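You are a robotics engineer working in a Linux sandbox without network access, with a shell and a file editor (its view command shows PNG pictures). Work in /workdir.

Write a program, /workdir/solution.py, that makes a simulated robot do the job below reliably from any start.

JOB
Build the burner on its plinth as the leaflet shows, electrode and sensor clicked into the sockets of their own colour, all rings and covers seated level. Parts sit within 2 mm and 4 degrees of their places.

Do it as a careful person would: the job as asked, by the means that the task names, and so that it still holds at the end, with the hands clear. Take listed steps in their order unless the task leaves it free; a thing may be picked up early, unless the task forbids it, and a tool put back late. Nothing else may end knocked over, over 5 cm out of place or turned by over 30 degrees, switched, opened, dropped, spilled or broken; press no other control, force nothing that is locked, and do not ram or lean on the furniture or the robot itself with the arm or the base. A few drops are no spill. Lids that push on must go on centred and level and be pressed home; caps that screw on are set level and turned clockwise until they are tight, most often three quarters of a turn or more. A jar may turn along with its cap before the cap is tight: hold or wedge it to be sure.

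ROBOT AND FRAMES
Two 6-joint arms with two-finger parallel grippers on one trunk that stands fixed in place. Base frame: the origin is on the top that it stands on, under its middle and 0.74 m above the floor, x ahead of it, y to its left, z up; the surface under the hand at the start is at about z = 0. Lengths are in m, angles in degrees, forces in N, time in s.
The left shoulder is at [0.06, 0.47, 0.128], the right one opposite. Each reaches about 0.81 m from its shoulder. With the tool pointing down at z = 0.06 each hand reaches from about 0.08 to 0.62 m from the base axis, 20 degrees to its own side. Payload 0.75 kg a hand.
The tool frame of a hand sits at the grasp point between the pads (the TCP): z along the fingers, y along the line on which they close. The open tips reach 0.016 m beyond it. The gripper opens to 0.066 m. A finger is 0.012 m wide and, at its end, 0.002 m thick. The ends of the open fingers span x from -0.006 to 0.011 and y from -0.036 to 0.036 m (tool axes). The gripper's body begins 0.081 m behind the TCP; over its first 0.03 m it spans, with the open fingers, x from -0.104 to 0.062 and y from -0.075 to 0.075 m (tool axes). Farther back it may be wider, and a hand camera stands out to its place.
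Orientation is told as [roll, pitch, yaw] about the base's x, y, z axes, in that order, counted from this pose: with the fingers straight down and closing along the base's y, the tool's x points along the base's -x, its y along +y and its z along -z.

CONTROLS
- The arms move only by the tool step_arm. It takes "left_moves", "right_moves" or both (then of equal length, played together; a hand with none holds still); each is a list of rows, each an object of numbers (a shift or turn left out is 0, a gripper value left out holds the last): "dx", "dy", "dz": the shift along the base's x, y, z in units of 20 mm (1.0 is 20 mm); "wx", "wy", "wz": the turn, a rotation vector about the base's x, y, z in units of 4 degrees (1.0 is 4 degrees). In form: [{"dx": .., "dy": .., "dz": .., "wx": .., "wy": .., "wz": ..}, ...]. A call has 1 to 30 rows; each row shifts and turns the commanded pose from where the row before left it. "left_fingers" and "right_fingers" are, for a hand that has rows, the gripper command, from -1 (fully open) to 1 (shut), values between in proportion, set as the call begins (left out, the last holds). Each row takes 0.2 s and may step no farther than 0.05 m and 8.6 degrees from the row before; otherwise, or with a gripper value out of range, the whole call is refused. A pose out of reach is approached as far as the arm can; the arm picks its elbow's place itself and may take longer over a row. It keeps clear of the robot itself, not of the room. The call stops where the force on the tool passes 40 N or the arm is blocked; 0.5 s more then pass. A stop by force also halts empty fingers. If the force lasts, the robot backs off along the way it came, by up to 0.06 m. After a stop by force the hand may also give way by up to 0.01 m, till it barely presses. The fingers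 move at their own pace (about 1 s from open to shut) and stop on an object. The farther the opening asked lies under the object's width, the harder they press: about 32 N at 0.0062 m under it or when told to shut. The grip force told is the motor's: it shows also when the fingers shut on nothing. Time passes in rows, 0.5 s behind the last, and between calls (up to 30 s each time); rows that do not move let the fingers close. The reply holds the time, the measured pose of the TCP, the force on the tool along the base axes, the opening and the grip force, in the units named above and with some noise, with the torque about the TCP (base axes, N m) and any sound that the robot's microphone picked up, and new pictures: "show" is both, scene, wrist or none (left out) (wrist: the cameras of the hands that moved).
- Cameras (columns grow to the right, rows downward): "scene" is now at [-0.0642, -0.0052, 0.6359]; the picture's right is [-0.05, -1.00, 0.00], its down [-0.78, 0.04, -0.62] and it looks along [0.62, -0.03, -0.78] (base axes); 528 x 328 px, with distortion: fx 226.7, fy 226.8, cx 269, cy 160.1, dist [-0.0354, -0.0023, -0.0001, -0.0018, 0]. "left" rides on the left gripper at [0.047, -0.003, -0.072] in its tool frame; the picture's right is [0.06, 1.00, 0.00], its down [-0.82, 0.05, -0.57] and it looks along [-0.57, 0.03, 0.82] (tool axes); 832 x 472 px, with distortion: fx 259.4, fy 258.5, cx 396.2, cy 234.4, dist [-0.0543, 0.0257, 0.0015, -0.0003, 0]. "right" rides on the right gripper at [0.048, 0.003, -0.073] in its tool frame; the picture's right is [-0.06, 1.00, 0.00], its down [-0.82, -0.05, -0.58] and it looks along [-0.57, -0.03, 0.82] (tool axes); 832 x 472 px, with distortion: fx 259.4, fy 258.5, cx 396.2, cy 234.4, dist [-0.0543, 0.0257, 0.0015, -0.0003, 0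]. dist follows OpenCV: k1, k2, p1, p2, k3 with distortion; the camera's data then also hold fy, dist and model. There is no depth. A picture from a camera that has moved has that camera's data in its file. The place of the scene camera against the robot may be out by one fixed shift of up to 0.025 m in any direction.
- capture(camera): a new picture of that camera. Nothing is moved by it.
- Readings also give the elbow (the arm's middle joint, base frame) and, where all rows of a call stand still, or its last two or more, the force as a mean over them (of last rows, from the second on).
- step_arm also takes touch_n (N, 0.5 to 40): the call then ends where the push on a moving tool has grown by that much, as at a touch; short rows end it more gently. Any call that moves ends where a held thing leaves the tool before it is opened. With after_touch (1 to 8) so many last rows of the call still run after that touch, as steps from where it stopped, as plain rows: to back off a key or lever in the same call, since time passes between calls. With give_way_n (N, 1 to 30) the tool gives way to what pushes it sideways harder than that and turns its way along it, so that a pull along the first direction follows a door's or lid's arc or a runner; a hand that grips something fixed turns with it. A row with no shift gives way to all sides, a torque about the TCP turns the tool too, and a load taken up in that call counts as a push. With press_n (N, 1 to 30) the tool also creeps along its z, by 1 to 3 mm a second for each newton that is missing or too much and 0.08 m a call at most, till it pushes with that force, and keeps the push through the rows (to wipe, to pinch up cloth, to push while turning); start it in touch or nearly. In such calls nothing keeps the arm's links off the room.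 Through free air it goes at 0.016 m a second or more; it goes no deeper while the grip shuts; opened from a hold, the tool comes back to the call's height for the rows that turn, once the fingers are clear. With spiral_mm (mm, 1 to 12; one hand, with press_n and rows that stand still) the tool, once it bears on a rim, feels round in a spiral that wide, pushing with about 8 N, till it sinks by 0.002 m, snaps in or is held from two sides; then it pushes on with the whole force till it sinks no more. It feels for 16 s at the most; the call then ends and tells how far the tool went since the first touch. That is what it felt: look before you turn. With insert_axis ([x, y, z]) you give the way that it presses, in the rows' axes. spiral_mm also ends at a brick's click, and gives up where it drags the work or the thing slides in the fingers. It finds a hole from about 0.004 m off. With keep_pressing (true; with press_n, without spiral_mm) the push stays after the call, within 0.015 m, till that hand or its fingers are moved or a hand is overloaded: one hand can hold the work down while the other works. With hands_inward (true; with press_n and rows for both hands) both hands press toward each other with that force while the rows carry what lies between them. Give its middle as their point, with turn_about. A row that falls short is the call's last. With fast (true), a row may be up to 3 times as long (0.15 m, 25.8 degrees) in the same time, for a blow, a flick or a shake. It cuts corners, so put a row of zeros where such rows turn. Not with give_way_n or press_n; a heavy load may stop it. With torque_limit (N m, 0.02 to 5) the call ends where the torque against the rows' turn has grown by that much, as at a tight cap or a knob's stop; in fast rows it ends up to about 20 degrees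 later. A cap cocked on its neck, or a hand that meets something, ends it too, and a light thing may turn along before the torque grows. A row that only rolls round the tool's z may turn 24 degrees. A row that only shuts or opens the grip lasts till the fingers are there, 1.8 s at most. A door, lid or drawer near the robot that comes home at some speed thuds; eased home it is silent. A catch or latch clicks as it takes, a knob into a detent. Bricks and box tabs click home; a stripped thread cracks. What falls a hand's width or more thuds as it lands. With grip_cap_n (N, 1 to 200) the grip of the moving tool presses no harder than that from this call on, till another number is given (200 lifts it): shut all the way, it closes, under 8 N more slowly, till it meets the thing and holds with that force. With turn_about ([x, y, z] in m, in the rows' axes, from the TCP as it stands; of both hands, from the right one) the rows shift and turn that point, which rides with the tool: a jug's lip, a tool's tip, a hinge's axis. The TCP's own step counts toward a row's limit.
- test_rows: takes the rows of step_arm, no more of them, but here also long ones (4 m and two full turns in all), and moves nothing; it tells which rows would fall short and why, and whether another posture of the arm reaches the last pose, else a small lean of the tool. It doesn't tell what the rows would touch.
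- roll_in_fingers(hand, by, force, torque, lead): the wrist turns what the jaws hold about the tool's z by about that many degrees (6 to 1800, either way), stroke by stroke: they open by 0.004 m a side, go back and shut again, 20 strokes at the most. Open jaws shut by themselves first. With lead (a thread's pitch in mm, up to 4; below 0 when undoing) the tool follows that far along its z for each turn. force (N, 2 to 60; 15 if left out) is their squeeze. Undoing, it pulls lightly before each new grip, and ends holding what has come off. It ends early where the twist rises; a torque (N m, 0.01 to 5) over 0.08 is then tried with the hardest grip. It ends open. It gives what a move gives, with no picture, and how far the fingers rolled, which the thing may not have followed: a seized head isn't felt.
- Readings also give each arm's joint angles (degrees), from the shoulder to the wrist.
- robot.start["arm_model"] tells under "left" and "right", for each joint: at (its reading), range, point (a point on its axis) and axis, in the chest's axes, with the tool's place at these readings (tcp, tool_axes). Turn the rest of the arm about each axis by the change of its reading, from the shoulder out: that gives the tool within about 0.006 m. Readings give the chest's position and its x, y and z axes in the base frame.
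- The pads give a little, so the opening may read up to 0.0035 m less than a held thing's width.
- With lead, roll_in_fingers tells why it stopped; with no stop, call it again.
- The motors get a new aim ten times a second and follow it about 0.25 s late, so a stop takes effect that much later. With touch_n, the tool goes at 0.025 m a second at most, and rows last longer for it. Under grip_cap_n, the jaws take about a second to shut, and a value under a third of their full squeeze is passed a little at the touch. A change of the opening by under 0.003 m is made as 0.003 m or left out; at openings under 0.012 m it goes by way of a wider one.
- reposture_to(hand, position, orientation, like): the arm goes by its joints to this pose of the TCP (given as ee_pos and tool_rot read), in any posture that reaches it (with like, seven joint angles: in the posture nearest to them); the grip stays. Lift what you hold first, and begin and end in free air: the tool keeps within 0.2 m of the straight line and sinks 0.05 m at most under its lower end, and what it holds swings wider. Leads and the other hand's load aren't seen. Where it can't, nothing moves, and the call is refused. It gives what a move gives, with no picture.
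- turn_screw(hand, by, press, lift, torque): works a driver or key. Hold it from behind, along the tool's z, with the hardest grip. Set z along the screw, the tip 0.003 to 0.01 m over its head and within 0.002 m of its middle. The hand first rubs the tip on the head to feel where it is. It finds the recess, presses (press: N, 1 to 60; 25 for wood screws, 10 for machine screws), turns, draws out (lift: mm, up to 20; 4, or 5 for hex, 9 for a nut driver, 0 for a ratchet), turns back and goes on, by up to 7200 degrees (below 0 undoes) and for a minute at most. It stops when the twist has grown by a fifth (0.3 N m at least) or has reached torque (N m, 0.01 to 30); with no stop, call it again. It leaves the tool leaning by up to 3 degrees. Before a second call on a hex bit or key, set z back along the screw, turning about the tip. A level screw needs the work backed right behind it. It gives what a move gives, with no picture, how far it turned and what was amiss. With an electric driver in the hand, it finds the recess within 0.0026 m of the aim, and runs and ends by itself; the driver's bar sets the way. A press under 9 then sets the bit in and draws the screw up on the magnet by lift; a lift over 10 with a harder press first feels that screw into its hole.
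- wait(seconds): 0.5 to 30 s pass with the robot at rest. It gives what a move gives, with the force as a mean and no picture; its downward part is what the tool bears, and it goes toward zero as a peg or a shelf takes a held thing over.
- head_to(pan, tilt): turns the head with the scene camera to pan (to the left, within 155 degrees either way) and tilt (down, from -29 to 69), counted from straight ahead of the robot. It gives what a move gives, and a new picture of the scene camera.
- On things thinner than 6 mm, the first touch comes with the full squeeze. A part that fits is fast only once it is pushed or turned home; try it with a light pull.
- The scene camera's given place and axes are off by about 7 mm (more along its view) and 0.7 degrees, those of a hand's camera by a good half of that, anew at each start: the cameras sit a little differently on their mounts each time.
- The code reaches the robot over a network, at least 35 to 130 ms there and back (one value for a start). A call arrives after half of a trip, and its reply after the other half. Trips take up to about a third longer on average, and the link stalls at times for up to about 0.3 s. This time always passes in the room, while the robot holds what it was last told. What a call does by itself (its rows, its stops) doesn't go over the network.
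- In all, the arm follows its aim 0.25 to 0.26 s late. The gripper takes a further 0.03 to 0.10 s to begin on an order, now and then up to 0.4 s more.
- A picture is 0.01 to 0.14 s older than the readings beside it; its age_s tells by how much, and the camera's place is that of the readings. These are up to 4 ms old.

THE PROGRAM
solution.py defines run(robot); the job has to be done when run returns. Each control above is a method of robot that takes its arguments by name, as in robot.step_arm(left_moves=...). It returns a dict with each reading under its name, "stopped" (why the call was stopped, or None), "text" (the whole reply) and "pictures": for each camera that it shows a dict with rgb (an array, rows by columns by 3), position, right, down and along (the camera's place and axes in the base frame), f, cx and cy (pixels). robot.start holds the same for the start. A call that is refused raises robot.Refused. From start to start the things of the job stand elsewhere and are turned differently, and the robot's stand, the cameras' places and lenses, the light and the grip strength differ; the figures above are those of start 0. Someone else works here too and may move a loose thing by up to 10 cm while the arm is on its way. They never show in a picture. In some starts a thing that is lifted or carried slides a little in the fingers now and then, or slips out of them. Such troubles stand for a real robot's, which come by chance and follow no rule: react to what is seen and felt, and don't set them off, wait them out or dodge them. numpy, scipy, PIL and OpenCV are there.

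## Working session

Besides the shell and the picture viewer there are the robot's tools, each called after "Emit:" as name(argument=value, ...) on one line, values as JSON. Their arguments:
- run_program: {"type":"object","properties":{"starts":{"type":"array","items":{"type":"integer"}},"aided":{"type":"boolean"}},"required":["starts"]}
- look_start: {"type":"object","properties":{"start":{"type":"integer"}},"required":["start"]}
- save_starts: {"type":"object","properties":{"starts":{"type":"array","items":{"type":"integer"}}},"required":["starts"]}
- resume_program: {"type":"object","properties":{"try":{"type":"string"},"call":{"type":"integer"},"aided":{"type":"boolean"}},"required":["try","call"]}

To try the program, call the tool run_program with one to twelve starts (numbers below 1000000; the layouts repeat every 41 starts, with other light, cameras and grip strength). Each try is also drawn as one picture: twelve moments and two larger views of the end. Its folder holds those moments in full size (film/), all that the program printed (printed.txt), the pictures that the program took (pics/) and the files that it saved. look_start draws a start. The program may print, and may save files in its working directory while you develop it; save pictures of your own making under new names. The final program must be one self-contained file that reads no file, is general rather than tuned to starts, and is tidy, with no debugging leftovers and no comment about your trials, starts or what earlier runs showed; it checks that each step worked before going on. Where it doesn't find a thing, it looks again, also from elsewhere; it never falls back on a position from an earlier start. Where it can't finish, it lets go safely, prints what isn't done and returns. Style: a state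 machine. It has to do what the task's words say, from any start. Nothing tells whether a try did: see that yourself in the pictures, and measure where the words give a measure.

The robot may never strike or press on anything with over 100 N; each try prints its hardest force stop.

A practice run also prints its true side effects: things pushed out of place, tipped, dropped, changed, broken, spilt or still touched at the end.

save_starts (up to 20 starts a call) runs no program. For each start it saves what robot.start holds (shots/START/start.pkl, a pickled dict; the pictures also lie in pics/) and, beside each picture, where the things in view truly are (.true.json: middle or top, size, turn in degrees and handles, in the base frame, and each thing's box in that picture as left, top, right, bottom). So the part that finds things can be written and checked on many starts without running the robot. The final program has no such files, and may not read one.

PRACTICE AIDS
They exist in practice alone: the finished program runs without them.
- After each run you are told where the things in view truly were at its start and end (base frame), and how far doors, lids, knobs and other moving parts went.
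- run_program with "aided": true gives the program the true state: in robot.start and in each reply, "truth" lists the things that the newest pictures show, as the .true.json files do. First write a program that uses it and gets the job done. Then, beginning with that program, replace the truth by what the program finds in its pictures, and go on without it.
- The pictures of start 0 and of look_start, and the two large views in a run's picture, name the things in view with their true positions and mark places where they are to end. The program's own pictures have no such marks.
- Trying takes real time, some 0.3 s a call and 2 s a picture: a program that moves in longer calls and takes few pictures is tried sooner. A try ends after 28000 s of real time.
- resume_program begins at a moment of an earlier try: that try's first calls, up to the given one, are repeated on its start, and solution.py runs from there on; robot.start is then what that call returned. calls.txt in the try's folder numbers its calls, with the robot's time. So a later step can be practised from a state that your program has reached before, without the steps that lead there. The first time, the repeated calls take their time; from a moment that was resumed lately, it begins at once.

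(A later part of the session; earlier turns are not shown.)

```bash
cd /workdir && cat src/a_math.py src/b_shape.py src/c_parts.py
```

```text
import copy
import functools
import itertools

import cv2
import numpy as np
from scipy.linalg import eigh
from scipy.optimize import least_squares
from scipy.spatial.transform import Rotation

MM = 0.001
DEG = np.pi / 180
UP = np.array([0.0, 0.0, 1.0])
FINGERS_DOWN = np.diag([-1.0, 1.0, -1.0])


# ---------------------------------------------------------------- rigid motions

def turn(vector):
    return cv2.Rodrigues(np.asarray(vector, float))[0]


def turn_vector(matrix):
    return Rotation.from_matrix(matrix).as_rotvec()


def pose(place=(0, 0, 0), axes=None):
    result = np.eye(4)
    result[:3, 3] = place
    if axes is not None:
        result[:3, :3] = axes
    return result


def level_pose(x, y, z, yaw=0.0):
    return pose((x, y, z), turn(UP * yaw))


def hand_pose(place, yaw, pitch=0.0):
    return pose(place, turn(UP * yaw) @ turn([0, pitch, 0]) @ FINGERS_DOWN)


def inverse(frame):
    return pose(-frame[:3, :3].T @ frame[:3, 3], frame[:3, :3].T)


def carry(frame, points):
    return np.asarray(points, float) @ frame[:3, :3].T + frame[:3, 3]


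def nudged(frame, step):
    """The frame shifted by step[:3] and turned about its origin by step[3:], both in the outer axes."""
    return pose(frame[:3, 3] + step[:3], turn(step[3:]) @ frame[:3, :3])


def shifted(frame, shift):
    return pose(frame[:3, 3] + shift, frame[:3, :3])


def gap(goal, frame):
    """The step for which nudged(frame, step) is the goal; also for stacks of frames."""
    turned = turn_vector(goal[..., :3, :3] @ np.swapaxes(frame[..., :3, :3], -1, -2))
    return np.concatenate([goal[..., :3, 3] - frame[..., :3, 3], turned], -1)


def cross_matrix(v):
    return np.array([[0, -v[2], v[1]], [v[2], 0, -v[0]], [-v[1], v[0], 0.0]])


def wrap(angle):
    return (angle + np.pi) % (2 * np.pi) - np.pi


def yaw_of(frame):
    return np.arctan2(frame[1, 0], frame[0, 0])


def tilt_of(frame):
    return np.arccos(np.clip(frame[2, 2], -1, 1))


def unit(v):
    return v / (np.linalg.norm(v, axis=-1, keepdims=True) + 1e-12)


def squared_up(columns):
    return Rotation.from_matrix(np.array(columns, float).T).as_matrix()


# ---------------------------------------------------------------- shapes

class Shape:
    """Turned bodies and straight edges, given in mm in a thing's own frame (z up from its foot).

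    A body is ((x, y), corners): the place of its axis and the (radius, height) corners of its section.
    """

    def __init__(self, bodies=(), lines=()):
        self.bodies, self.lines = list(bodies), list(lines)
        points, tangents, faces = [], [], []
        for axis, corners in bodies:
            for (radius, height), following in zip(corners, corners[1:]):
                faces.append((*axis, radius, height, *following))
            for radius, height in set(corners):
                if radius > 0:
                    angle = np.linspace(0, 2 * np.pi, 14 + int(1.4 * radius), endpoint=False)
                    outward = np.c_[np.cos(angle), np.sin(angle), 0 * angle]
                    points.append(outward * radius + (*axis, height))
                    tangents.append(np.cross(UP, outward))
        for start, end in np.array(lines, float):
            count = max(6, int(np.linalg.norm(end - start) / 4))
            points.append(start + np.outer((np.arange(count) + 0.5) / count, end - start))
            tangents.append(np.tile(unit(end - start), (count, 1)))
        self.points = np.vstack(points) * MM
        self.tangents = np.vstack(tangents)
        self.faces = np.array(faces, float).reshape(-1, 6) * MM
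        self.height = self.points[:, 2].max()
        self.radius = np.hypot(*self.points[:, :2].T).max()

    def joined(self, other, place):
        """This shape with another one standing on it at that place (mm)."""
        bodies = [(np.add(axis, place[:2]), [(radius, height + place[2]) for radius, height in corners])
                  for axis, corners in other.bodies]
        return Shape(self.bodies + bodies, self.lines + [np.add(line, place) for line in other.lines])

    def skin(self):
        """Points about a millimetre apart all over the turned faces."""
        found = []
        for x, y, r0, z0, r1, z1 in self.faces:
            for share in np.linspace(0, 1, 3 + int(np.hypot(r1 - r0, z1 - z0) / MM))[1:-1]:
                radius, height = r0 + share * (r1 - r0), z0 + share * (z1 - z0)
                angle = np.linspace(0, 2 * np.pi, 4 + int(6 * radius / MM), endpoint=False)
                found.append(np.c_[x + radius * np.cos(angle), y + radius * np.sin(angle), height + 0 * angle])
        return np.vstack(found)

    def flanks(self, eye):
        """Points along the contours of the outer walls, as seen from the eye."""
        found = [np.zeros((0, 3))]
        for x, y, radius, low, upper_radius, high in self.faces:
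            distance = np.hypot(eye[0] - x, eye[1] - y)
            if radius == upper_radius and high - low > 4 * MM and distance > 1.2 * radius:
                heights = np.arange(low + MM, high - MM / 2, 1.5 * MM)
                for side in (-1, 1):
                    angle = np.arctan2(eye[1] - y, eye[0] - x) + side * np.arccos(radius / distance)
                    found.append(np.outer(heights, UP) + (x + radius * np.cos(angle), y + radius * np.sin(angle), 0))
        return np.vstack(found)

    def hides(self, points, eye):
        """Which of the points lie behind one of the faces, as seen from the eye."""
        way = unit(eye - points)
        x, y, r0, z0, r1, z1 = self.faces.T
        px, py, pz = points[:, :1] - x, points[:, 1:2] - y, points[:, 2:] - z0
        wx, wy, wz = way[:, :1], way[:, 1:2], way[:, 2:] + 1e-9
        rise = np.where(z1 == z0, 1e-6, z1 - z0)
        slope = (r1 - r0) / rise
        radius, growth = r0 + slope * pz, slope * wz
        a = wx * wx + wy * wy - growth * growth
        b = px * wx + py * wy - radius * growth
        square = b * b - a * (px * px + py * py - radius * radius)
        hidden = np.zeros(len(points), bool)
        for sign in (-1, 1):
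            distance = (sign * np.sqrt(np.abs(square)) - b) / a
            share = (pz + distance * wz) / rise
            hidden |= ((square > 0) & (distance > 0.5 * MM) & (share >= 0) & (share <= 1)).any(1)
        return hidden

    def outline(self, eye):
        """The edge points that can be seen from the eye, with their tangents."""
        flanks = self.flanks(eye)
        points = np.vstack([self.points, flanks])
        tangents = np.vstack([self.tangents, np.tile(UP, (len(flanks), 1))])
        shown = ~self.hides(points, eye)
        return points[shown], tangents[shown]


def rectangle(half_x, half_y, height):
    corners = [(half_x * a, half_y * b, height) for a, b in ((1, 1), (-1, 1), (-1, -1), (1, -1))]
    return list(zip(corners, corners[1:] + corners[:1]))


# ---------------------------------------------------------------- the burner and the fingers

SOCKETS = ((-32.55, 0), (0, 32.55))

PLINTH_RINGS = [((0, 0), [(58.8, 31), (58.8, 45), (51.5, 45), (50.1, 43.45), (50.1, 32)]),
                ((0, 0), [(17.8, 32), (17.8, 45), (12.35, 45), (11.2, 43.6), (11.2, 32)])]
PLINTH_SOCKETS = [(socket, [(7.45, 32), (7.45, 42.45), (2.75, 42.45), (0, 42.3)]) for socket in SOCKETS]
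PLINTH = Shape(PLINTH_RINGS + PLINTH_SOCKETS, rectangle(92, 92, 30.8))
PLINTH_PLAIN = Shape(PLINTH_RINGS, rectangle(92, 92, 30.8))
PLINTH_AFAR = Shape(PLINTH_RINGS, rectangle(92, 92, 30.8) + rectangle(100, 100, 27))
PLINTH_KEYS = Shape(PLINTH_SOCKETS)
PLINTH_BLOCK = Shape(lines=rectangle(101, 101, 32))
BOARD = Shape(lines=rectangle(153, 143, 12))
HOLDER = Shape(lines=rectangle(50, 12.5, 23))
HOLDER_PLACES = ((30, 0, 13), (-30, 0, 13))
HOLDER_TOP = Shape([(place[:2], [(0, 22.5), (12.5, 22.5)]) for place in HOLDER_PLACES])

PIN = Shape([((0, 0), [(0, 0), (2.2, 0), (2.2, 10), (5.1, 10), (5.1, 32.7), (3, 37.9), (1.3, 37.9), (1.3, 45), (0, 45)])])
TUBE = Shape([((0, 0), [(9.4, 0), (10.85, 0), (10.85, 10.5), (13.5, 10.5), (13.5, 31.6), (12.1, 34), (9.4, 34), (9.4, 0)])])
BRASS_RING = Shape([((0, 0), [(48.2, 1.3), (49.5, 0), (60, 0), (60, 12.6), (59, 14), (49.5, 14), (48.2, 12.7), (48.2, 1.3)])])
BLACK_RING = Shape([((0, 0), [(42.75, 0), (46.4, 0), (46.4, 6), (62.5, 6), (62.5, 10), (60.15, 12.6), (42.75, 13), (42.75, 0)])])
CROWN = Shape([((0, 0), [(14.3, 0), (22, 0), (22, 17.5), (21.4, 19), (15.4, 19), (14.3, 17.5), (14.3, 0)])])
COVER = Shape([((0, 0), [(0, 0), (13.1, 0), (13.1, 6.15), (24.5, 6.15), (24.5, 11.5), (23.35, 14.3), (0, 15)])])

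HEAD_RIM = ((0, 0), [(43.3, 0), (50, 0), (50, 6), (60, 6), (60, 16), (47, 16), (47, 20.9), (45.9, 22), (43.3, 22), (43.3, 0)])
HEAD_HUB = ((0, 0), [(14.2, 7), (20.6, 7), (20.6, 16.2), (15.25, 16.2), (14.2, 14.5), (14.2, 7)])
HEAD_EYELETS = [(socket, [(5.6, 8.9), (11.6, 8.9), (11.6, 14.9), (7.1, 14.9), (5.6, 13.25), (5.6, 8.9)]) for socket in SOCKETS]
HEAD_SPOKES = [[turn(UP * angle * DEG) @ (radius, side, 14.5) for radius in (22, 41)]
               for angle in (15, 135, 255, 315) for side in (-2.7, 2.7)]
HEAD = Shape([HEAD_RIM, HEAD_HUB] + HEAD_EYELETS, HEAD_SPOKES)
HEAD_ROUND = Shape([HEAD_RIM, HEAD_HUB])
HEAD_KEYS = Shape(HEAD_EYELETS, HEAD_SPOKES)

FINGER = np.array([(15.8, 17.6, -20.0), (8.6, 2.1, 16.0), (8.6, 0.2, 16.0), (-1.3, 0.2, 16.0), (-23.4, 6.3, -45.2)])
WIDEST = 0.066


def finger_corners(opening):
    """For both fingers the corners (mm, tool frame) of the contour that the hand's camera sees."""
    return [(FINGER + (0, opening / MM / 2, 0)) * (1, side, 1) for side in (1, -1)]


def finger_shape(opening):
    return Shape(lines=[(corners[i], corners[i + 1]) for corners in finger_corners(opening) for i in (0, 2, 3)])


def hand_points(opening):
    """Points (tool frame) all round both fingers, and on the front of the gripper's body."""
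    fingers = []
    for back in (0, 3, 6, 10, 15, 21, 28, 36, 48, 62):
        left, right = -1.3 - 0.37 * back, 8.6 + 0.2 * back
        for x in np.linspace(left, right, 4 + back // 8):
            for y in np.linspace(0.2 + 0.09 * back, 2.1 + 0.43 * back, 2 + back // 12):
                fingers += [(x, side * (opening / MM / 2 + y), 16 - back) for side in (1, -1)]
    body = itertools.product(np.linspace(-104, 62, 7), np.linspace(-75, 75, 7), [-76])
    return np.array(fingers) * MM, np.array(list(body) + [(65, 0, -62)]) * MM
```

```bash
cd /workdir && cat src/d_view.py src/e_arm.py
```

```text
# ---------------------------------------------------------------- pictures

class View:
    """A picture, its lens and the camera's frame (x right, y down, z ahead)."""

    def __init__(self, picture):
        self.image = cv2.GaussianBlur(np.asarray(picture['rgb'], np.float32), (0, 0), 0.5)
        self.focus = np.array([picture['f'], picture.get('fy', picture['f'])])
        self.middle = np.array([picture['cx'], picture['cy']])
        self.distortion = picture.get('dist', [0.0] * 5)
        self.frame = pose(picture['position'], squared_up([picture[name] for name in ('right', 'down', 'along')]))
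        self.grain = float(np.median(np.linalg.norm(np.diff(self.image[::4], axis=1), axis=2)))
        self.brightness = float(np.median(self.image[::4, ::4].mean(2)))
        self.hiders = []
        self.mask([])

    def mask(self, polygons):
        """Leave these polygons and the picture's border out of all searching."""
        self.open = np.pad(np.ones(np.array(self.image.shape[:2]) - 8, np.uint8), 4)
        for polygon in polygons:
            cv2.fillPoly(self.open, [np.int32(polygon)], 0)
            cv2.polylines(self.open, [np.int32(polygon)], True, 0, 9)
        self._slants = None

    def behind(self, *hiders):
        """This picture with things (shape, frame) that hide what lies behind them."""
        view = copy.copy(self)
        view.hiders = list(hiders)
        return view

    def seen_from(self, frame):
        """This picture with its camera told in that frame."""
        view = copy.copy(self)
        view.frame = inverse(frame) @ self.frame
        return view

    def pixels(self, points):
        """Pixels of points in the base frame; points outside the lens's cone come out far off the picture."""
        local = (points - self.frame[:3, 3]) @ self.frame[:3, :3]
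        depth = np.maximum(local[..., 2], 1e-3)
        x, y = local[..., 0] / depth, local[..., 1] / depth
        k1, k2, p1, p2, k3 = self.distortion
        r2 = x * x + y * y
        scale = 1 + r2 * (k1 + r2 * (k2 + r2 * k3))
        plane = np.stack([x * scale + 2 * p1 * x * y + p2 * (r2 + 2 * x * x),
                          y * scale + 2 * p2 * x * y + p1 * (r2 + 2 * y * y)], -1)
        return np.where((r2 < 4)[..., None], plane * self.focus + self.middle, -1e3)

    def edge_pixels(self, points, tangents):
        """Pixels of edge points, the edges' normals in the picture, and how long a metre of edge looks."""
        pixels = self.pixels(points)
        along = (self.pixels(points + 1e-4 * tangents) - pixels) / 1e-4
        return pixels, unit(along)[..., ::-1] * (1, -1), np.linalg.norm(along, axis=-1)

    def shows(self, pixels):
        columns = np.clip(np.round(pixels[..., 0]), 0, self.open.shape[1] - 1).astype(int)
        rows = np.clip(np.round(pixels[..., 1]), 0, self.open.shape[0] - 1).astype(int)
        return self.open[rows, columns] > 0

    def unhidden(self, points, hiders):
        """Which points in the base frame this picture shows, with these things in the way."""
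        shown = self.shows(self.pixels(points))
        for hider, place in hiders:
            shown &= ~hider.hides(carry(inverse(place), points), carry(inverse(place), self.frame[:3, 3]))
        return shown

    def outline(self, shape, frame):
        """The shape's edge points and tangents that this picture shows, in the shape's frame."""
        points, tangents = shape.outline(carry(inverse(frame), self.frame[:3, 3]))
        shown = self.unhidden(carry(frame, points), self.hiders)
        return points[shown], tangents[shown]

    def colours(self, shape, frame):
        """The picture's colours at points of the shape's skin that it shows."""
        points = carry(frame, shape.skin[np.linspace(0, len(shape.skin) - 1, 400).astype(int)])
        pixels = self.pixels(points[self.unhidden(points, self.hiders + [(shape, frame)])])
        return sample(self.image, pixels[None])[0] if len(pixels) else np.zeros((0, 3))

    def slants(self):
        """For each pixel the doubled angle of its edge as a vector, of length 0 (no edge) to 1 (a clear one)."""
        if self._slants is None:
            self._slants = edge_slants(self.image, self.grain) * self.open[..., None]
        return self._slants

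    def nearest_edges(self, pixels, normals, reach):
        """How far along each normal the nearest edge lies (px), and how clear it is (0 to 1)."""
        steps = np.arange(-reach - 1, reach + 1.01, 0.25)
        tangents = normals[:, ::-1] * (-1, 1)
        across = pixels[:, None] + normals[:, None] * steps[:, None]
        profile = sum(sample(self.image, across + k * tangents[:, None], cv2.INTER_CUBIC)
                      for k in (-1.5, -0.5, 0.5, 1.5)) / 4
        slope = np.linalg.norm(profile[:, 4:] - profile[:, :-4], axis=2)
        before, here, after = slope[:, :-2], slope[:, 1:-1], slope[:, 2:]
        steps = steps[3:-3]
        peaks = np.where((here > after) & (here >= before), np.maximum(here - 1.2 * self.grain - 0.5, 0), 0)
        best = np.arange(len(pixels)), np.argmax(np.sqrt(peaks) * np.exp(-0.5 * (steps / reach) ** 2), axis=1)
        bend = before[best] - 2 * here[best] + after[best] - 1e-9
        offsets = steps[best[1]] + 0.25 * np.clip(0.5 * (before[best] - after[best]) / bend, -1, 1)
        return offsets, peaks[best] / (peaks[best] + 4)


def sample(image, pixels, method=cv2.INTER_LINEAR):
    return cv2.remap(image, pixels.astype(np.float32), None, method, borderMode=cv2.BORDER_CONSTANT)


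def edge_slants(image, grain):
    smooth = cv2.GaussianBlur(image, (0, 0), 0.8)
    gx, gy = cv2.Sobel(smooth, cv2.CV_32F, 1, 0) / 8, cv2.Sobel(smooth, cv2.CV_32F, 0, 1) / 8
    xx, yy, xy = (gx * gx).sum(2), (gy * gy).sum(2), (gx * gy).sum(2)
    return np.dstack([xx - yy, 2 * xy]) / (xx + yy + (2 + grain) ** 2)[..., None]


# ---------------------------------------------------------------- fitting shapes to pictures

# How far (px) the rounds of a fit look for edges.
WIDE, CLOSE, FINE = (8, 7, 6, 5, 4, 3, 2, 1.5), (4, 3, 2, 2, 1.5, 1.5), (2, 1.5, 1.5)


class Sighting:
    """Where a shape was found, how well that is known, and how much of its outline was met by edges."""

    def __init__(self, frame, certainty, match, count):
        self.frame, self.certainty, self.match, self.count = frame, certainty, match, count


def edge_equations(shape, frame, view, reach):
    """For each outline point: its motion across its edge per step of the frame, the way to go, and a weight."""
    points, tangents = view.outline(shape, frame)
    if not len(points):
        return np.zeros((0, 6)), np.zeros(0), np.zeros(0)
    points = carry(frame, points)
    pixels, normals, _ = view.edge_pixels(points, tangents @ frame[:3, :3].T)
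    offsets, weights = view.nearest_edges(pixels, normals, reach)
    by_shift = np.stack([((view.pixels(points + 1e-5 * axis) - pixels) * normals).sum(1) / 1e-5
                         for axis in np.eye(3)], 1)
    return np.hstack([by_shift, np.cross(points - frame[:3, 3], by_shift)]), offsets, weights


def fit(shape, guess, views, spread, reaches=CLOSE):
    """Draw the shape's outline onto the pictures' edges; spread is the guess's doubt along and about x, y, z."""
    frame, prior = guess, np.diag(np.asarray(spread, float) ** -2.0)
    for reach in reaches:
        rows, offsets, weights = (np.concatenate(column) for column in
                                  zip(*[edge_equations(shape, frame, view, reach) for view in views]))
        step = np.zeros(6)
        for width in (1.0, 0.6, 0.4, 0.3, 0.25):
            trust = weights / (1 + ((offsets - rows @ step) / (width * reach)) ** 2)
            certainty = (rows * trust[:, None]).T @ rows
            step = np.linalg.solve(certainty + prior, rows.T @ (trust * offsets) + prior @ gap(guess, frame))
        frame = nudged(frame, step)
    met = weights * np.exp(-((offsets - rows @ step) / 0.7) ** 2)
    ways = unit(rows[:, :3])
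    met_by_way = eigh((ways * met[:, None]).T @ ways, ways.T @ ways + 1e-3 * np.eye(3), eigvals_only=True)
    return Sighting(frame, certainty, np.prod(np.abs(met_by_way)) ** (1 / 3), len(met))


def edge_scores(shape, frames, views, most_points=120):
    """For each of many frames that are much alike, how well the shape's outline runs along edges there."""
    scores, count = np.zeros(len(frames)), 10
    for view in views:
        points, tangents = view.outline(shape, frames[len(frames) // 2])
        if len(points):
            some = np.linspace(0, len(points) - 1, min(most_points, len(points))).astype(int)
            axes = frames[:, :3, :3].transpose(0, 2, 1)
            pixels, normals, _ = view.edge_pixels(points[some] @ axes + frames[:, None, :3, 3], tangents[some] @ axes)
            slants = sample(view.slants(), pixels)
            nx, ny = normals[..., 0], normals[..., 1]
            scores += (slants[..., 0] * (nx * nx - ny * ny) + slants[..., 1] * 2 * nx * ny).sum(1)
            count += len(some)
    return scores / count


def best_fit(shape, frames, views, spread, keep=3, reaches=CLOSE):
    """The best of the fits that start from the likeliest frames."""
    likeliest = frames[np.argsort(-edge_scores(shape, frames, views))[:keep]]
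    return max((fit(shape, frame, views, spread, reaches) for frame in likeliest), key=lambda sighting: sighting.match)


def grid(width, step, third=0.0, third_step=1.0):
    """Vectors on a grid that reaches out by width in x and y, and by third in z."""
    lines = [np.arange(-round(w / s), round(w / s) + 1) * s for w, s in ((width, step), (width, step), (third, third_step))]
    return np.array(list(itertools.product(*lines)))


def around(frame, shifts=((0, 0, 0),), turns=((0, 0, 0),), height=0.0):
    """The frame, turned in each way about its point at that height, and shifted in each way."""
    axes = Rotation.from_rotvec(np.array(turns, float)).as_matrix() @ frame[:3, :3]
    frames = np.tile(np.eye(4), (len(axes), len(shifts), 1, 1))
    frames[..., :3, :3] = axes[:, None]
    frames[..., :3, 3] = (carry(frame, UP * height) - axes[:, :, 2] * height)[:, None] + shifts
    return frames.reshape(-1, 4, 4)


# ---------------------------------------------------------------- the table seen from above

class Chart:
    """A grid over the part of the table that the arms work on; rows run along x, columns along y."""

    def __init__(self, step):
        self.step, self.corner = step, np.array([0.04, -0.72])
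        self.places = self.corner + step * np.moveaxis(np.mgrid[:int(0.62 / step), :int(1.38 / step)], 0, -1)

    def cells(self, points):
        cells = np.round((points[..., :2] - self.corner) / self.step).astype(int)
        return tuple(np.moveaxis(np.clip(cells, 0, np.array(self.places.shape[:2]) - 1), -1, 0))

    def laid(self, view, height):
        """The picture as laid onto the level plane at that height, and where it shows that plane."""
        pixels = view.pixels(np.dstack([self.places, np.full(self.places.shape[:2], height)]))
        return sample(view.image, pixels), view.shows(pixels)

    def spots(self, shape, frames, views, keep, region=True):
        """The likeliest poses of a shape that stands like one of the frames, but anywhere in the region."""
        layers = functools.cache(lambda level: self.edges(views, level * 4 * MM))
        scores = np.array([self.votes(shape, frame, layers) for frame in frames])
        best = scores.max(0)
        peaks = np.argwhere(region & (best == cv2.dilate(best, np.ones((15, 15)))))
        peaks = peaks[np.argsort(-best[tuple(peaks.T)])[:keep]]
        return [shifted(frames[scores[:, row, column].argmax()], (*self.places[row, column], 0)) for row, column in peaks]

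    def votes(self, shape, frame, layers):
        """For each cell, how well the outline of the shape, shifted there, runs along edges."""
        points, tangents = shape.outline(carry(inverse(frame), UP * 0.4))
        points, tangents = carry(frame, points), tangents @ frame[:3, :3].T
        levels = np.round(points[:, 2] / (4 * MM)).astype(int)
        size = int(np.abs(points[:, :2]).max() / self.step) + 1
        cells = np.round(points[:, :2] / self.step).astype(int) + size
        doubled = 2 * np.arctan2(tangents[:, 1], tangents[:, 0])
        weights = np.c_[np.cos(doubled), -np.sin(doubled), np.ones(len(doubled))]
        votes = np.zeros((3,) + self.places.shape[:2], np.float32)
        for level in set(levels):
            kernel = np.zeros((2 * size + 1, 2 * size + 1, 3), np.float32)
            np.add.at(kernel, tuple(cells[levels == level].T), weights[levels == level])
            for k in range(3):
                votes[k] += cv2.filter2D(layers(level)[k], -1, kernel[..., k], borderType=cv2.BORDER_CONSTANT)
        return (votes[0] + votes[1]) / (votes[2] + 0.4 * len(points))

    def edges(self, views, height):
        """The sums over the pictures of both parts of their edges' slants at that height, and of their cover."""
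        total = np.zeros((3,) + self.places.shape[:2], np.float32)
        for view in views:
            image, shown = self.laid(view, height)
            shown = cv2.erode(np.uint8(shown), np.ones((3, 3)))
            total += np.moveaxis(np.dstack([edge_slants(image, view.grain), shown]), -1, 0) * shown
        return total


# ---------------------------------------------------------------- the arms

class Arm:
    """One arm with its gripper and camera. Poses are true ones, as far as offsets, flange and mount are known."""

    JOINTS = [0, 1, 3, 4, 5, 6]
    PLAY = np.array([0.2, 1.2, 0.35, 0.2, 0.15, 0.2]) * DEG
    SCATTER = np.array([0.06, 0.15, 0.13, 0.1, 0.1, 0.1]) * DEG
    STIFFNESS = np.array([140.0, 130.0, 150.0, 70.0, 70.0, 70.0])
    LOWEST = np.array([-160, -95, 18, -120, 25, -165]) * DEG
    HIGHEST = np.array([160, 66, 165, 120, 122, 165]) * DEG

    def __init__(self, robot, side):
        self.robot, self.side = robot, side
        self.sign = 1 if side == 'left' else -1
        model, chest = robot.start['arm_model'][side], np.array(robot.start['chest position'])
        self.model_joints = np.array(model['at'])[self.JOINTS] * DEG
        self.model_tool = pose(np.array(model['tcp']) + chest, squared_up(model['tool_axes']))
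        self.pivots = np.array(model['point'])[self.JOINTS] + chest
        self.axes = unit(np.array(model['axis'])[self.JOINTS])
        self.offsets, self.flange = np.zeros(6), np.eye(4)
        self.read(robot.start)
        self.nominal_mount = inverse(self.reading) @ View(robot.start['pictures'][side]).frame
        self.mount = self.nominal_mount
        self.aim = self.joints
        self.command = pose(self.reading[:3, 3], FINGERS_DOWN)
        self.sag = gap(self.reading, self.command)

    def kinematics(self, joints):
        """The tool's frame as the motors tell it, and its Jacobian, for one or many sets of joint angles."""
        frame = np.broadcast_to(np.eye(4), joints.shape[:-1] + (4, 4))
        axes, pivots = [], []
        for axis, pivot, angle in zip(self.axes, self.pivots, np.moveaxis(joints - self.model_joints, -1, 0)):
            axes.append(frame[..., :3, :3] @ axis)
            pivots.append(frame[..., :3, :3] @ pivot + frame[..., :3, 3])
            twist = pose(np.cross(pivot, axis), cross_matrix(axis)) - np.diag([0, 0, 0, 1])
            angle = angle[..., None, None]
            frame = frame @ (np.eye(4) + np.sin(angle) * twist + (1 - np.cos(angle)) * (twist @ twist))
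        frame = frame @ self.model_tool
        axes, levers = np.stack(axes, -2), frame[..., None, :3, 3] - np.stack(pivots, -2)
        return frame, np.swapaxes(np.concatenate([np.cross(axes, levers), axes], -1), -1, -2)

    def tool(self, joints=None):
        return self.kinematics((self.joints if joints is None else joints) + self.offsets)[0] @ self.flange

    def heading(self, places):
        return np.arctan2(places[..., 1] - self.pivots[0, 1], places[..., 0] - self.pivots[0, 0])

    def solve(self, goals, seeds=None):
        """Joint angles for one or many tool poses, and by how much they keep inside the limits (below 0: no way)."""
        goals = np.asarray(goals) @ inverse(self.flange)
        joints = seeds
        if seeds is None:
            heading = self.heading(goals[..., :3, 3])
            joints = np.zeros(heading.shape + (6,)) + np.array([0, 15, 75, 0, 80, 0]) * DEG
            joints[..., 0] = heading * self.axes[0, 2]
            roll = wrap(heading - np.arctan2(-goals[..., 0, 1], goals[..., 1, 1]))
            joints[..., 5] = roll * self.axes[0, 2]
        for _ in range(20):
            frames, jacobians = self.kinematics(joints + self.offsets)
            errors = gap(goals, frames)
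            reached = np.abs(errors).max(-1) < 1e-5
            if reached.all():
                break
            transposed = np.swapaxes(jacobians, -1, -2)
            steps = np.linalg.solve(transposed @ jacobians + 1e-6 * np.eye(6), transposed @ errors[..., None])[..., 0]
            joints = joints + steps / np.maximum(1, np.abs(steps).max(-1, keepdims=True) / 0.3)
        joints = wrap(joints)
        return joints, np.where(reached, np.minimum(joints - self.LOWEST, self.HIGHEST - joints).min(-1), -1.0)

    def read(self, reply):
        """Take in a reply; the joint angles are refined by the tool's pose, which is told more finely."""
        turned = Rotation.from_euler('xyz', reply[self.side + '_tool_rot'], degrees=True).as_matrix()
        self.reading = pose(reply[self.side + '_ee_pos'], turned @ FINGERS_DOWN)
        self.opening = reply[self.side + '_opening']
        self.force = np.array(reply[self.side + '_contact_force'])
        joints = np.array(reply[self.side + '_joint angles'])[self.JOINTS] * DEG
        frame, jacobian = self.kinematics(joints)
        weights = np.array([10.0] * 3 + [1.0] * 3)
        self.joints = joints + np.linalg.lstsq(np.vstack([jacobian * weights[:, None], np.eye(6)]),
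                                               np.r_[gap(self.reading, frame) * weights, np.zeros(6)], rcond=None)[0]

    def rows_to(self, aims, split=True):
        """The rows that take the joints' aim through the given ones, and the command that they end on."""
        rows, command = [], self.command
        for frame in self.kinematics(np.array(aims))[0]:
            step = gap(nudged(frame, -self.sag), command)
            command = nudged(command, step)
            count = int(max(np.linalg.norm(step[:3]) / 0.049, np.linalg.norm(step[3:]) / (8.4 * DEG))) * split + 1
            row = np.r_[step[:3] / 0.02, step[3:] / (4 * DEG)] / count
            rows += [dict(zip(('dx', 'dy', 'dz', 'wx', 'wy', 'wz'), row.tolist()))] * count
        return rows, command

    def send(self, aims, in_touch=False, **options):
        """Play the aims. In free air, what the joints then lag behind by more than their play is put down to sag."""
        rows, self.command = self.rows_to(aims)
        self.aim = np.array(aims[-1])
        for first in range(0, len(rows), 30):
            last = first + 30 >= len(rows)
            reply = self.robot.step_arm(**{self.side + '_moves': rows[first:first + 30]}, **(options if last else {}))
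            self.read(reply)
            if reply['stopped'] or 'out of reach' in reply['text']:
                trace('!!', reply['stopped'], [line for line in reply['text'].split('\n') if not line.startswith(('left', 'right', 'chest', 'head', 'clock'))])
                self.command = self.reading
                self.aim = self.joints
                break
        if not in_touch:
            self.aim = self.joints + np.clip(self.aim - self.joints, -self.PLAY, self.PLAY)
            self.sag = gap(self.kinematics(self.aim)[0], self.command)
        return reply

    def led(self, path):
        """Aims that run ahead of a path of joint angles by the joints' play."""
        steps = np.diff(np.vstack([self.joints, path]), axis=0)
        return path + self.PLAY * np.clip(steps / (0.1 * DEG), -1, 1)

    def line_to(self, goal, start, stride):
        """Joint angles along the straight line from the start's joint angles to a tool pose."""
        origin = self.tool(start)
        way = gap(goal, origin)
        count = int(max(np.linalg.norm(way[:3]) / stride, np.linalg.norm(way[3:]) / (5 * DEG))) + 1
        frames = [nudged(origin, way * (i + 1) / count) for i in range(count)]
        return self.solve(frames, np.tile(start, (count, 1)))[0]

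    def arc_to(self, goal, start):
        """Joint angles that swing from the start's to a tool pose, while its height changes evenly."""
        end, origin = self.solve(goal)[0], self.tool(start)
        distance = np.linalg.norm(goal[:3, 3] - origin[:3, 3])
        count = int(max(distance / 0.03, np.abs(end - start).max() / (7 * DEG))) + 3
        shares = (1 - np.cos(np.pi * np.arange(1, count + 1) / count)) / 2
        path = start + np.outer(shares, end - start)
        frames = self.tool(path)
        frames[:, 2, 3] = origin[2, 3] + shares * (goal[2, 3] - origin[2, 3])
        return self.solve(frames, path)[0]

    def glide(self, goal, stride=0.012, **options):
        return self.send(self.led(self.line_to(goal, self.joints, stride)), **options)

    def swing(self, goal, **options):
        reply = self.send(self.led(self.arc_to(goal, self.joints)), **options)
        trace('swing', self.side, fmt(gap(goal, self.tool())), 'q', np.round(self.joints / DEG))
        return reply

    def allows(self, *goals):
        """Whether the robot finds the way through these poses in reach and clear of itself."""
        path = self.arc_to(goals[0], self.joints)
        for goal in goals[1:]:
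            path = np.vstack([path, self.line_to(goal, path[-1], 0.03)])
        rows = self.rows_to(path[::-(len(path) // 30 + 1)][::-1], split=False)[0]
        text = self.robot.test_rows(**{self.side + '_moves': rows})['text']
        trace('allows', text) if 'fall short' in text else None
        return 'fall short' not in text

    def settle(self, goal, carried=np.eye(4), across=0.5 * MM, height=1.2 * MM, angle=0.7 * DEG, tries=8):
        """Bring a frame that rides with the tool to the goal, moving as few of the sticky joints as will do."""
        weights = 1 / np.array([across, across, height, angle, angle, angle])
        extra = np.zeros(6)
        trace_history = []
        for attempt in range(tries + 1):
            tool = self.tool()
            error = gap(goal, tool @ carried) * weights
            trace_history.append(round(float(max(np.hypot(*error[:2]), abs(error[2]), np.linalg.norm(error[3:]))), 1))
            there = max(np.hypot(*error[:2]), abs(error[2]), np.linalg.norm(error[3:])) <= 1
            if there or attempt == tries:
                trace('settle', trace_history, fmt(error / weights))
                return there
            jacobian = self.kinematics(self.joints + self.offsets)[1]
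            jacobian[:3] -= cross_matrix(tool[:3, :3] @ carried[:3, 3]) @ jacobian[3:]
            step = self.sparing_step(jacobian * weights[:, None], error)
            before, way = self.joints, np.sign(step)
            extra = np.where(extra * way > 0, extra, 0)
            self.send([before + step + way * self.PLAY + extra])
            stuck = (self.joints - before) * way < 0.3 * np.abs(step)
            extra = np.where(stuck, extra + 0.15 * way * self.PLAY, 0)

    def sparing_step(self, jacobian, error):
        """The joint step that leaves the least error, counting the scatter of each joint that is moved."""
        scatter = 0.5 * (jacobian ** 2).sum(0) * self.SCATTER ** 2
        choices = []
        for used in np.array(list(itertools.product((True, False), repeat=6))[:-1]):
            step, columns = np.zeros(6), jacobian[:, used]
            step[used] = np.linalg.solve(columns.T @ columns + np.eye(used.sum()) * 0.3 / DEG ** 2, columns.T @ error)
            choices.append((((error - jacobian @ step) ** 2).sum() + scatter[used].sum(), step))
        return min(choices, key=lambda choice: choice[0])[1]

    def press(self, force):
        """Aim the soft joints so far past where they stand that the tool bears down with that force."""
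        torques = self.kinematics(self.joints)[1][:3].T @ (-force * UP)
        step = torques / self.STIFFNESS
        goal = self.joints + step + self.PLAY * np.clip(step / (0.2 * DEG), -1, 1)
        return self.send([self.aim + (goal - self.aim) * share for share in (0.25, 0.5, 0.75, 1, 1)], in_touch=True)

    def relax(self):
        self.send([(self.aim + self.joints) / 2, self.joints], in_touch=True)

    def fingers(self, width):
        return {self.side + '_fingers': float(np.clip(1 - 2 * width / WIDEST, -1, 1))}

    def grip(self, width, in_touch=False):
        self.send([self.aim], in_touch, **self.fingers(width))
        trace('grip', width, self.opening)

    def look(self, in_touch=False):
        reply = self.send([self.aim], in_touch, show='wrist')
        view = View(reply['pictures'][self.side])
        view.arm, view.joints, view.opening = self, self.joints, self.opening
        self.place(view)
        trace_view(view)
        return view

    def place(self, view):
        """Give a picture of this hand its true camera frame, and mask the fingers in it."""
        view.frame = self.mount
        fingers = []
        for corners, outward in zip(finger_corners(view.opening), (1, -1)):
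            pixels = view.pixels(corners * MM)
            edge = view.middle[0] + 1500 * outward
            fingers.append([(edge, pixels[0, 1] - 25), pixels[0] + (60 * outward, -5), *pixels,
                            4 * pixels[4] - 3 * pixels[3], (edge, 2000)])
        view.mask(fingers)
        view.frame = self.tool(view.joints) @ self.mount
```

```bash
cd /workdir && cat src/f_bench.py src/g_part.py src/h_table.py
```

```text
# ---------------------------------------------------------------- finding the plinth and truing the arms on it

class Trouble(Exception):
    """A step did not work out."""


class Bench:
    """Both arms, trued on the plinth, and the plinth's frame."""

    # Stations from which a hand looks at the plinth: distance, spin, lean outward and lean sideways.
    FAR_STATIONS = ((0.17, 20, 12, 0), (0.12, 80, 5, 0))
    NEAR_STATIONS = ((0.08, 90, 0, 18), (0.08, 10, 30, 0), (0.07, -80, 0, 0), (0.08, -20, 8, -18))

    def __init__(self, robot):
        self.robot = robot
        self.arms = [Arm(robot, 'left'), Arm(robot, 'right')]
        self.plinth = None
        self.views, self.bearings = [], {}

    def park(self, arm):
        """Lift the hand and take it to its own side, out of the way."""
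        goal = hand_pose((0.24, 0.42 * arm.sign, 0.24), 0.0)
        tool = arm.tool()
        if np.linalg.norm(tool[:3, 3] - goal[:3, 3]) > 0.05:
            if tool[2, 3] < 0.12:
                arm.glide(shifted(tool, UP * (0.135 - tool[2, 3])))
            arm.swing(goal)

    def make_way(self, arm):
        self.park(next(other for other in self.arms if other is not arm))

    def station(self, arm, target, distance, spin, lean, side_lean=0):
        """A pose in easy reach whose fingers point at the target, or as near to it as the arm gets."""
        heading = arm.heading(target)
        outward = np.array([np.cos(heading), np.sin(heading), 0])
        axes = (turn(UP * heading) @ turn([side_lean * DEG, -lean * DEG, 0])
                @ turn(UP * spin * DEG * arm.sign) @ FINGERS_DOWN)
        goals = [pose(target - distance * axes[:, 2] + outward * way * MM, axes)
                 for way in sorted(range(-200, 150, 10), key=abs)]
        return goals[int(np.argmax(arm.solve(goals)[1] > 6 * DEG))]

    def find_plinth(self):
        """Find the plinth roughly with the scene camera, turning the head if need be."""
        for arm in self.arms:
            self.park(arm)
        for pan in (0, 20, -20):
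            view = View(self.robot.head_to(pan=pan, tilt=54)['pictures']['scene'])
            frames = Chart(3 * MM).spots(PLINTH_AFAR, [level_pose(0, 0, 0, yaw * DEG) for yaw in range(0, 90, 4)], [view], 3)
            seen = max((fit(PLINTH_AFAR, frame, [view], [0.01] * 3 + [DEG, DEG, 3 * DEG]) for frame in frames),
                       key=lambda sighting: sighting.match)
            trace('scene', seen.match, seen.frame[:3, 3], yaw_of(seen.frame) / DEG)
            if seen.match > 0.3:
                self.plinth = level_pose(*seen.frame[:2, 3], 0, yaw_of(seen.frame))
                return
        raise Trouble('the plinth was not found')

    def true_arm(self, arm):
        """Look at the plinth from several sides to learn where this hand and its camera really are."""
        self.make_way(arm)
        for stations, doubt in ((self.FAR_STATIONS, 0.06), (self.NEAR_STATIONS, 0.025)):
            for station in stations:
                goal = self.station(arm, carry(self.plinth, (0, 0, 0.045)), *station)
                if arm.allows(goal):
                    arm.swing(goal)
                    self.views.append(arm.look())
            own = [view for view in self.views if view.arm is arm]
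            self.find_mount(arm, own)
            for view in own:
                if view not in self.bearings:
                    self.take_bearing(view, doubt)
            misfit = self.adjust()
        if misfit > 1 * MM or sum(view in self.bearings for view in own) < 4:
            raise Trouble(f'the {arm.side} arm could not be trued on the plinth')

    def find_mount(self, arm, views):
        """The fingers show in every picture of a hand; where they do tells how its camera is mounted."""
        for view in views:
            view.frame = arm.nominal_mount
            view.mask([])
        shape = finger_shape(views[0].opening)
        seen = best_fit(shape, around(np.eye(4), grid(14 * MM, 1.4 * MM, 18 * MM, 2 * MM)), views, [0.01] * 3 + [0.3 * DEG] * 3)
        arm.mount = inverse(seen.frame) @ arm.nominal_mount
        trace('mount', arm.side, round(seen.match, 2), fmt(gap(seen.frame, np.eye(4))))
        for view in views:
            arm.place(view)

    def take_bearing(self, view, doubt):
        """Measure the plinth's pose in one picture, searching that far round where it is expected."""
        frame, spread = self.plinth, [0.01] * 3 + [4 * DEG] * 3
        if doubt:
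            shifts = grid(doubt, doubt / 16, 0.45 * doubt, 0.11 * doubt)
            frame = best_fit(PLINTH_PLAIN, around(frame, shifts), [view], spread, 4, WIDE).frame
        jolts = around(frame, grid(0, 1, 3 * MM, 1.5 * MM), grid(3 * DEG, 0.75 * DEG, 1.5 * DEG, 0.75 * DEG), 45 * MM)
        seen = best_fit(PLINTH_PLAIN, jolts, [view], spread, 3)
        trace('bearing', view.arm.side, round(seen.match, 2), seen.count, fmt(gap(seen.frame, self.plinth)))
        self.bearings.pop(view, None)
        if seen.match > 0.3 and seen.count > 150:
            scatter = np.linalg.inv(seen.certainty + 1e-3 * np.eye(6)) + np.diag([0.1 * MM] * 3 + [0.03 * DEG] * 3) ** 2
            self.bearings[view] = (view.frame, seen.frame, np.linalg.inv(np.linalg.cholesky(scatter)))

    def adjust(self):
        """Fit joint offsets, flanges and the plinth's pose to all bearings; tells the typical misfit that is left."""
        doubts = np.array([1.5, 1, 1.5, 2.5, 2.5, 2.5] + [1.5 * MM / DEG] * 3 + [0.3] * 3) * DEG
        start = self.plinth

        def misfits(values):
            for arm, own in zip(self.arms, values[3:].reshape(2, 12) * doubts):
                arm.offsets, arm.flange = own[:6], nudged(np.eye(4), own[6:])
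            self.plinth = nudged(start, np.array([values[0], values[1], 0, 0, 0, 5 * values[2]]) * 0.01)
            return [gap(camera @ inverse(view.arm.tool(view.joints) @ view.arm.mount) @ self.plinth, seen)
                    for view, (camera, seen, _) in self.bearings.items()]

        def residuals(values):
            weighted = [weight @ misfit for misfit, (_, _, weight) in zip(misfits(values), self.bearings.values())]
            return np.concatenate(weighted + [values[:3] / 4, values[3:]])

        first = np.concatenate([np.zeros(3)] + [np.r_[arm.offsets, gap(arm.flange, np.eye(4))] / doubts for arm in self.arms])
        left = misfits(least_squares(residuals, first, loss='soft_l1', ftol=1e-4).x)
        for view in self.views:
            view.arm.place(view)
        trace('adjust', self.plinth[:2, 3], round(yaw_of(self.plinth) / DEG, 2), *[f'{np.round(a.offsets / DEG, 2)} {fmt(gap(a.flange, np.eye(4)))}' for a in self.arms], *['\n      ' + fmt(m) for m in left])
        return np.median([np.linalg.norm(misfit[:3]) for misfit in left]) if left else np.inf

    def turn_to_sockets(self):
        """Of the plinth's four quarter turns, take the one at which its sockets lie where the model has them."""
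        quarters = [self.plinth @ level_pose(0, 0, 0, quarter * np.pi / 2) for quarter in range(4)]
        self.plinth = max(quarters, key=lambda frame: fit(PLINTH_KEYS, frame, self.views, [1e-4] * 6, (1.5,)).match)
        trace('quarter', yaw_of(self.plinth) / DEG, [round(fit(PLINTH_KEYS, frame, self.views, [1e-4] * 6, (1.5,)).match, 2) for frame in quarters])

    def survey(self, arm, sideways=0.0):
        """Pictures from high up that cover this arm's half of the table."""
        self.make_way(arm)
        views = []
        for x, y, lean in ((0.22, 0.15, -10), (0.2, 0.3, -5), (0.33, 0.3, 0), (0.36, 0.3, 15)):
            goal = hand_pose((x, (y + sideways) * arm.sign, 0.26), 0.0, -lean * DEG)
            if arm.allows(goal):
                arm.swing(goal)
                views.append(arm.look())
        return views


# ---------------------------------------------------------------- the parts

class Part:
    """A part of the burner: its looks, how it is gripped, where it goes, and where it was last seen.

    seat, entry: the height of its foot on the plinth when it is home, and when it first meets the burner (mm).
    walls, hold: the radii of the two faces that are gripped, and the height at which they are (mm).
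    lean: the lean of the fingers that lets the hand's camera see it best (degrees).
    light, warm: the ranges of its brightness against the picture's, and of its red over its blue.
    tilts: how it may rest (degrees off upright).
    """

    def __init__(self, name, shape, seat, entry, walls, hold, lean, light, warm, tilts):
        self.name, self.shape, self.light, self.warm, self.tilts = name, shape, light, warm, tilts
        self.round_shape = HEAD_ROUND if shape is HEAD else shape
        self.seat, self.entry = np.array([0, 0, seat * MM]), entry * MM
        self.grip_point, self.width = np.array([0, np.mean(walls), hold]) * MM, np.ptp(walls) * MM
        self.lean = lean * DEG
        self.frame, self.placed, self.setbacks, self.not_at = None, False, 0, []

    def middle(self, frame=None):
        return carry(self.frame if frame is None else frame, UP * self.shape.height / 2)

    def resting(self, tilt):
        """The frames, one for each way that it may be tipped so far, in which it rests on the table's origin."""
        frames = []
        for way in np.arange(0, 360, 360 if tilt == 0 else 45 if tilt < 60 else 15) * DEG:
            axes = turn(np.array([np.cos(way), np.sin(way), 0]) * tilt * DEG)
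            frames.append(pose((*-axes[:2, 2] * self.shape.height / 2, -(self.shape.points @ axes[2]).min()), axes))
        return frames

    def examine(self, place, floors, views, width=6 * MM):
        """The pose, however it rests, that fits best with its middle near that place."""
        views = [view for view in views if view.shows(view.pixels(place))] or views
        shifts = np.vstack([grid(width, 1.5 * MM) + (place[0], place[1], floor) for floor in floors])
        guesses = []
        for tilt in self.tilts:
            for frame in self.resting(tilt):
                frames = around(frame, shifts)
                scores = edge_scores(self.round_shape, frames, views, 80)
                guesses.append((scores.max(), frames[scores.argmax()]))
        guesses.sort(key=lambda guess: -guess[0])
        frame = max((fit(self.round_shape, frame, views, [3 * MM] * 3 + [5 * DEG] * 3) for _, frame in guesses[:3]),
                    key=lambda sighting: sighting.match).frame
        if self.shape is HEAD:
            turns = around(frame, turns=np.outer(np.arange(0, 360, 2) * DEG, frame[:3, 2]))
            frame = best_fit(HEAD_KEYS, turns, views, [1e-4] * 5 + [2 * DEG]).frame
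        return self.confirm(frame, views, [MM] * 3 + [DEG] * 3, FINE)

    def confirm(self, guess, views, spread, reaches=CLOSE):
        """Fit it from a guess; the match is marked down as far as the colour there is not the part's."""
        seen = fit(self.shape, guess, views, spread, reaches)
        tint = tint_of(self.round_shape, seen.frame, views)
        misses = [max(low - value, value - high, 0) for value, (low, high) in zip(tint, (self.light, self.warm))]
        trace_tint(seen, tint)
        seen.match *= np.exp(-(misses[0] / 0.2) ** 2 - (misses[1] / 0.1) ** 2)
        return seen


def tint_of(shape, frame, views):
    """The brightness and the warmth of the colour that the pictures have on a shape."""
    colours = np.vstack([view.colours(shape, frame) / view.brightness for view in views])
    red, green, blue = np.median(colours, 0) if len(colours) else np.zeros(3)
    return (red + green + blue) / 3, (red - blue) / (red + blue + 1e-6)


def burner_parts():
    """The parts in the leaflet's order."""
    white, copper, steel = ((0.6, 2), (0.05, 0.35)), ((0.25, 1.2), (0.45, 1)), ((0.6, 2), (0.03, 0.47))
    brass, black = ((0.35, 2), (0.33, 1)), ((0, 0.7), (0.03, 0.33))
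    return [Part('spark electrode', PIN, 32.4, 42.45, (-5.1, 5.1), 22, 25, *white, (0, 90)),
            Part('flame sensor', PIN, 32.4, 42.45, (-5.1, 5.1), 22, 25, *copper, (0, 90)),
            Part('mixing tube', TUBE, 34.3, 45, (-13.5, 13.5), 23, 20, *steel, (0, 90)),
            Part('spoked head', HEAD, 39, 69, (43.3, 60), 13, 10, *steel, (0, 8)),
            Part('brass ring', BRASS_RING, 55, 61, (48.2, 60), 12.5, 10, *brass, (0, 10)),
            Part('black ring', BLACK_RING, 63, 69, (42.75, 62.5), 9, 10, *black, (0, 10)),
            Part('brass crown', CROWN, 55.2, 68.3, (-22, 22), 12, 15, *brass, (0, 12, 22, 32)),
            Part('black cover', COVER, 68.2, 74.2, (-24.5, 24.5), 9, 15, *black, (0, 12, 22, 32))]


# ---------------------------------------------------------------- what lies where

class Table:
    """The boards, the pins' holder, the loose parts and the burner as far as it is built."""

    def __init__(self, bench):
        self.bench, self.parts = bench, burner_parts()
        self.chart = Chart(1.5 * MM)
        self.boards, self.holder = [], None

    def assign_sockets(self):
        """The copper sensor goes to the warmer of the two sockets, the white electrode to the other."""
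        warmths = [tint_of(Shape([socket]), self.bench.plinth, self.bench.views)[1] for socket in PLINTH_SOCKETS]
        trace('sockets', np.round(warmths, 2))
        for part, index in zip(self.parts, np.argsort(warmths)):
            part.seat[:2] = np.array(SOCKETS[index]) * MM

    def burner(self):
        """The shape of the plinth with all that is on it."""
        shape = PLINTH
        for part in self.parts:
            if part.placed:
                shape = shape.joined(part.shape, part.seat / MM)
        return shape

    def cluttered(self, views):
        """The pictures with the holder and the burner as things that hide loose parts."""
        return [view.behind((HOLDER_TOP, self.holder), (self.burner(), self.bench.plinth)) for view in views]

    def find_fixtures(self, views):
        """Find the green boards and the pins' holder."""
        green, cover = 0, 0
        for view in views:
            image, shown = self.chart.laid(view, 12 * MM)
            green = green + shown * (image[..., 1] - image[..., 0]) / (image[..., 1] + image[..., 0] + 1)
            cover = cover + shown
        green = cv2.morphologyEx(np.uint8(green > 0.015 * cover), cv2.MORPH_OPEN, np.ones((5, 5)))
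        self.boards = [cv2.convexHull(contour) for contour in cv2.findContours(green, cv2.RETR_EXTERNAL, cv2.CHAIN_APPROX_SIMPLE)[0]
                       if cv2.contourArea(contour) * self.chart.step ** 2 > 0.01]
        filled = HOLDER.joined(PIN, HOLDER_PLACES[0]).joined(PIN, HOLDER_PLACES[1])
        frames = self.chart.spots(HOLDER, [level_pose(0, 0, 0, yaw * DEG) for yaw in range(0, 180, 6)], views, 8)
        seen = max((fit(filled, frame, views, [5 * MM, 5 * MM, MM, 0.2 * DEG, 0.2 * DEG, 3 * DEG]) for frame in frames),
                   key=lambda sighting: sighting.match)
        self.holder = seen.frame
        trace('fixtures', len(self.boards), round(seen.match, 2), seen.frame[:3, 3])

    def relief(self, without=None, loose=True):
        """For each cell of the chart the height of what stands there."""
        heights = np.zeros(self.chart.places.shape[:2], np.float32)
        for board in self.boards:
            cv2.fillConvexPoly(heights, board, 12 * MM)
            cv2.polylines(heights, [board], True, 12 * MM, 5)
        for shape, frame in ((HOLDER, self.holder), (PLINTH_BLOCK, self.bench.plinth)):
            cells = np.int32(self.chart.cells(carry(frame, shape.points))[::-1]).T
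            cv2.fillConvexPoly(heights, cv2.convexHull(cells), shape.height)
        things = [(self.burner(), self.bench.plinth)]
        things += [(part.shape, part.frame) for part in self.parts
                   if loose and not part.placed and part.frame is not None and part is not without]
        for shape, frame in things:
            points = carry(frame, np.vstack([shape.skin, shape.points]))
            np.maximum.at(heights, self.chart.cells(points), points[:, 2])
        return heights

    def over(self, frame, half_x, half_y):
        """The cells of the chart that lie in a rectangle about the frame."""
        local = (self.chart.places - frame[:2, 3]) @ frame[:2, :2]
        return (np.abs(local) < (half_x, half_y)).all(2)

    def within(self, place, radius):
        return np.linalg.norm(self.chart.places - place[:2], axis=2) < radius

    def floors(self, part, place):
        """The heights on which the part may rest with its middle near that place."""
        heights = self.relief(loose=False)[self.within(place, max(part.shape.radius, 0.015))]
        return np.linspace(heights.min(), heights.max(), 1 + int(np.ceil(np.ptp(heights) / (6.1 * MM))))

    def free_for(self, part):
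        """The cells in reach where the part was not looked for in vain, and nothing else is known to be."""
        free = (self.chart.places[..., 0] < 0.53) & ~self.over(self.holder, 0.055, 0.018)
        for arm in self.bench.arms:
            free &= ~self.within(arm.pivots[0], 0.13)
        for other in self.parts:
            if other is not part and not other.placed and other.frame is not None:
                free &= ~self.within(other.middle(), max(other.shape.radius, 0.01))
        for place in part.not_at:
            free &= ~self.within(place, 0.015)
        return free

    def sightings(self, part, views):
        """Batches of the part's likeliest poses: in the holder, on the table and the boards, on the plinth."""
        if part.shape is PIN:
            frames = [self.holder @ pose(np.array(place) * MM) for place in HOLDER_PLACES]
            yield [part.confirm(frame, views, [MM, MM, MM / 4] + [DEG] * 3) for frame in frames]
        free, plinth = self.free_for(part), self.over(self.bench.plinth, 0.1, 0.1)
        for floors, region in (((0, 12), free & ~plinth), ((32, 45, 60), free & plinth)):
            for tilt in sorted({0, 90} & set(part.tilts)):
                frames = [shifted(frame, UP * floor * MM) for floor in floors for frame in part.resting(tilt)[:12]]
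                keep = 3 if part.shape.radius > 0.05 else 6
                places = [part.middle(frame) for frame in self.chart.spots(part.round_shape, frames, views, keep, region)]
                yield [part.examine(place, self.floors(part, place), views) for place in places]

    def search(self, part, views):
        """Look for a part all over these pictures; it is left with the best pose found, or with none."""
        part.frame, best = None, 0.12
        for batch in self.sightings(part, self.cluttered(views)):
            for seen in batch:
                trace_search(part, seen)
                if seen.match > best:
                    part.frame, best = seen.frame, seen.match
            if best > (0.2 if part.shape is PIN else 0.36):
                break
        trace('search', part.name, round(best, 2), None if part.frame is None else (part.middle(), round(tilt_of(part.frame) / DEG)))

    def search_all(self, views):
        """Look for all loose parts, the large ones first."""
        loose = [part for part in self.parts if not part.placed]
        for part in loose:
            part.frame = None
        for part in sorted(loose, key=lambda part: -part.shape.radius):
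            self.search(part, views)
```

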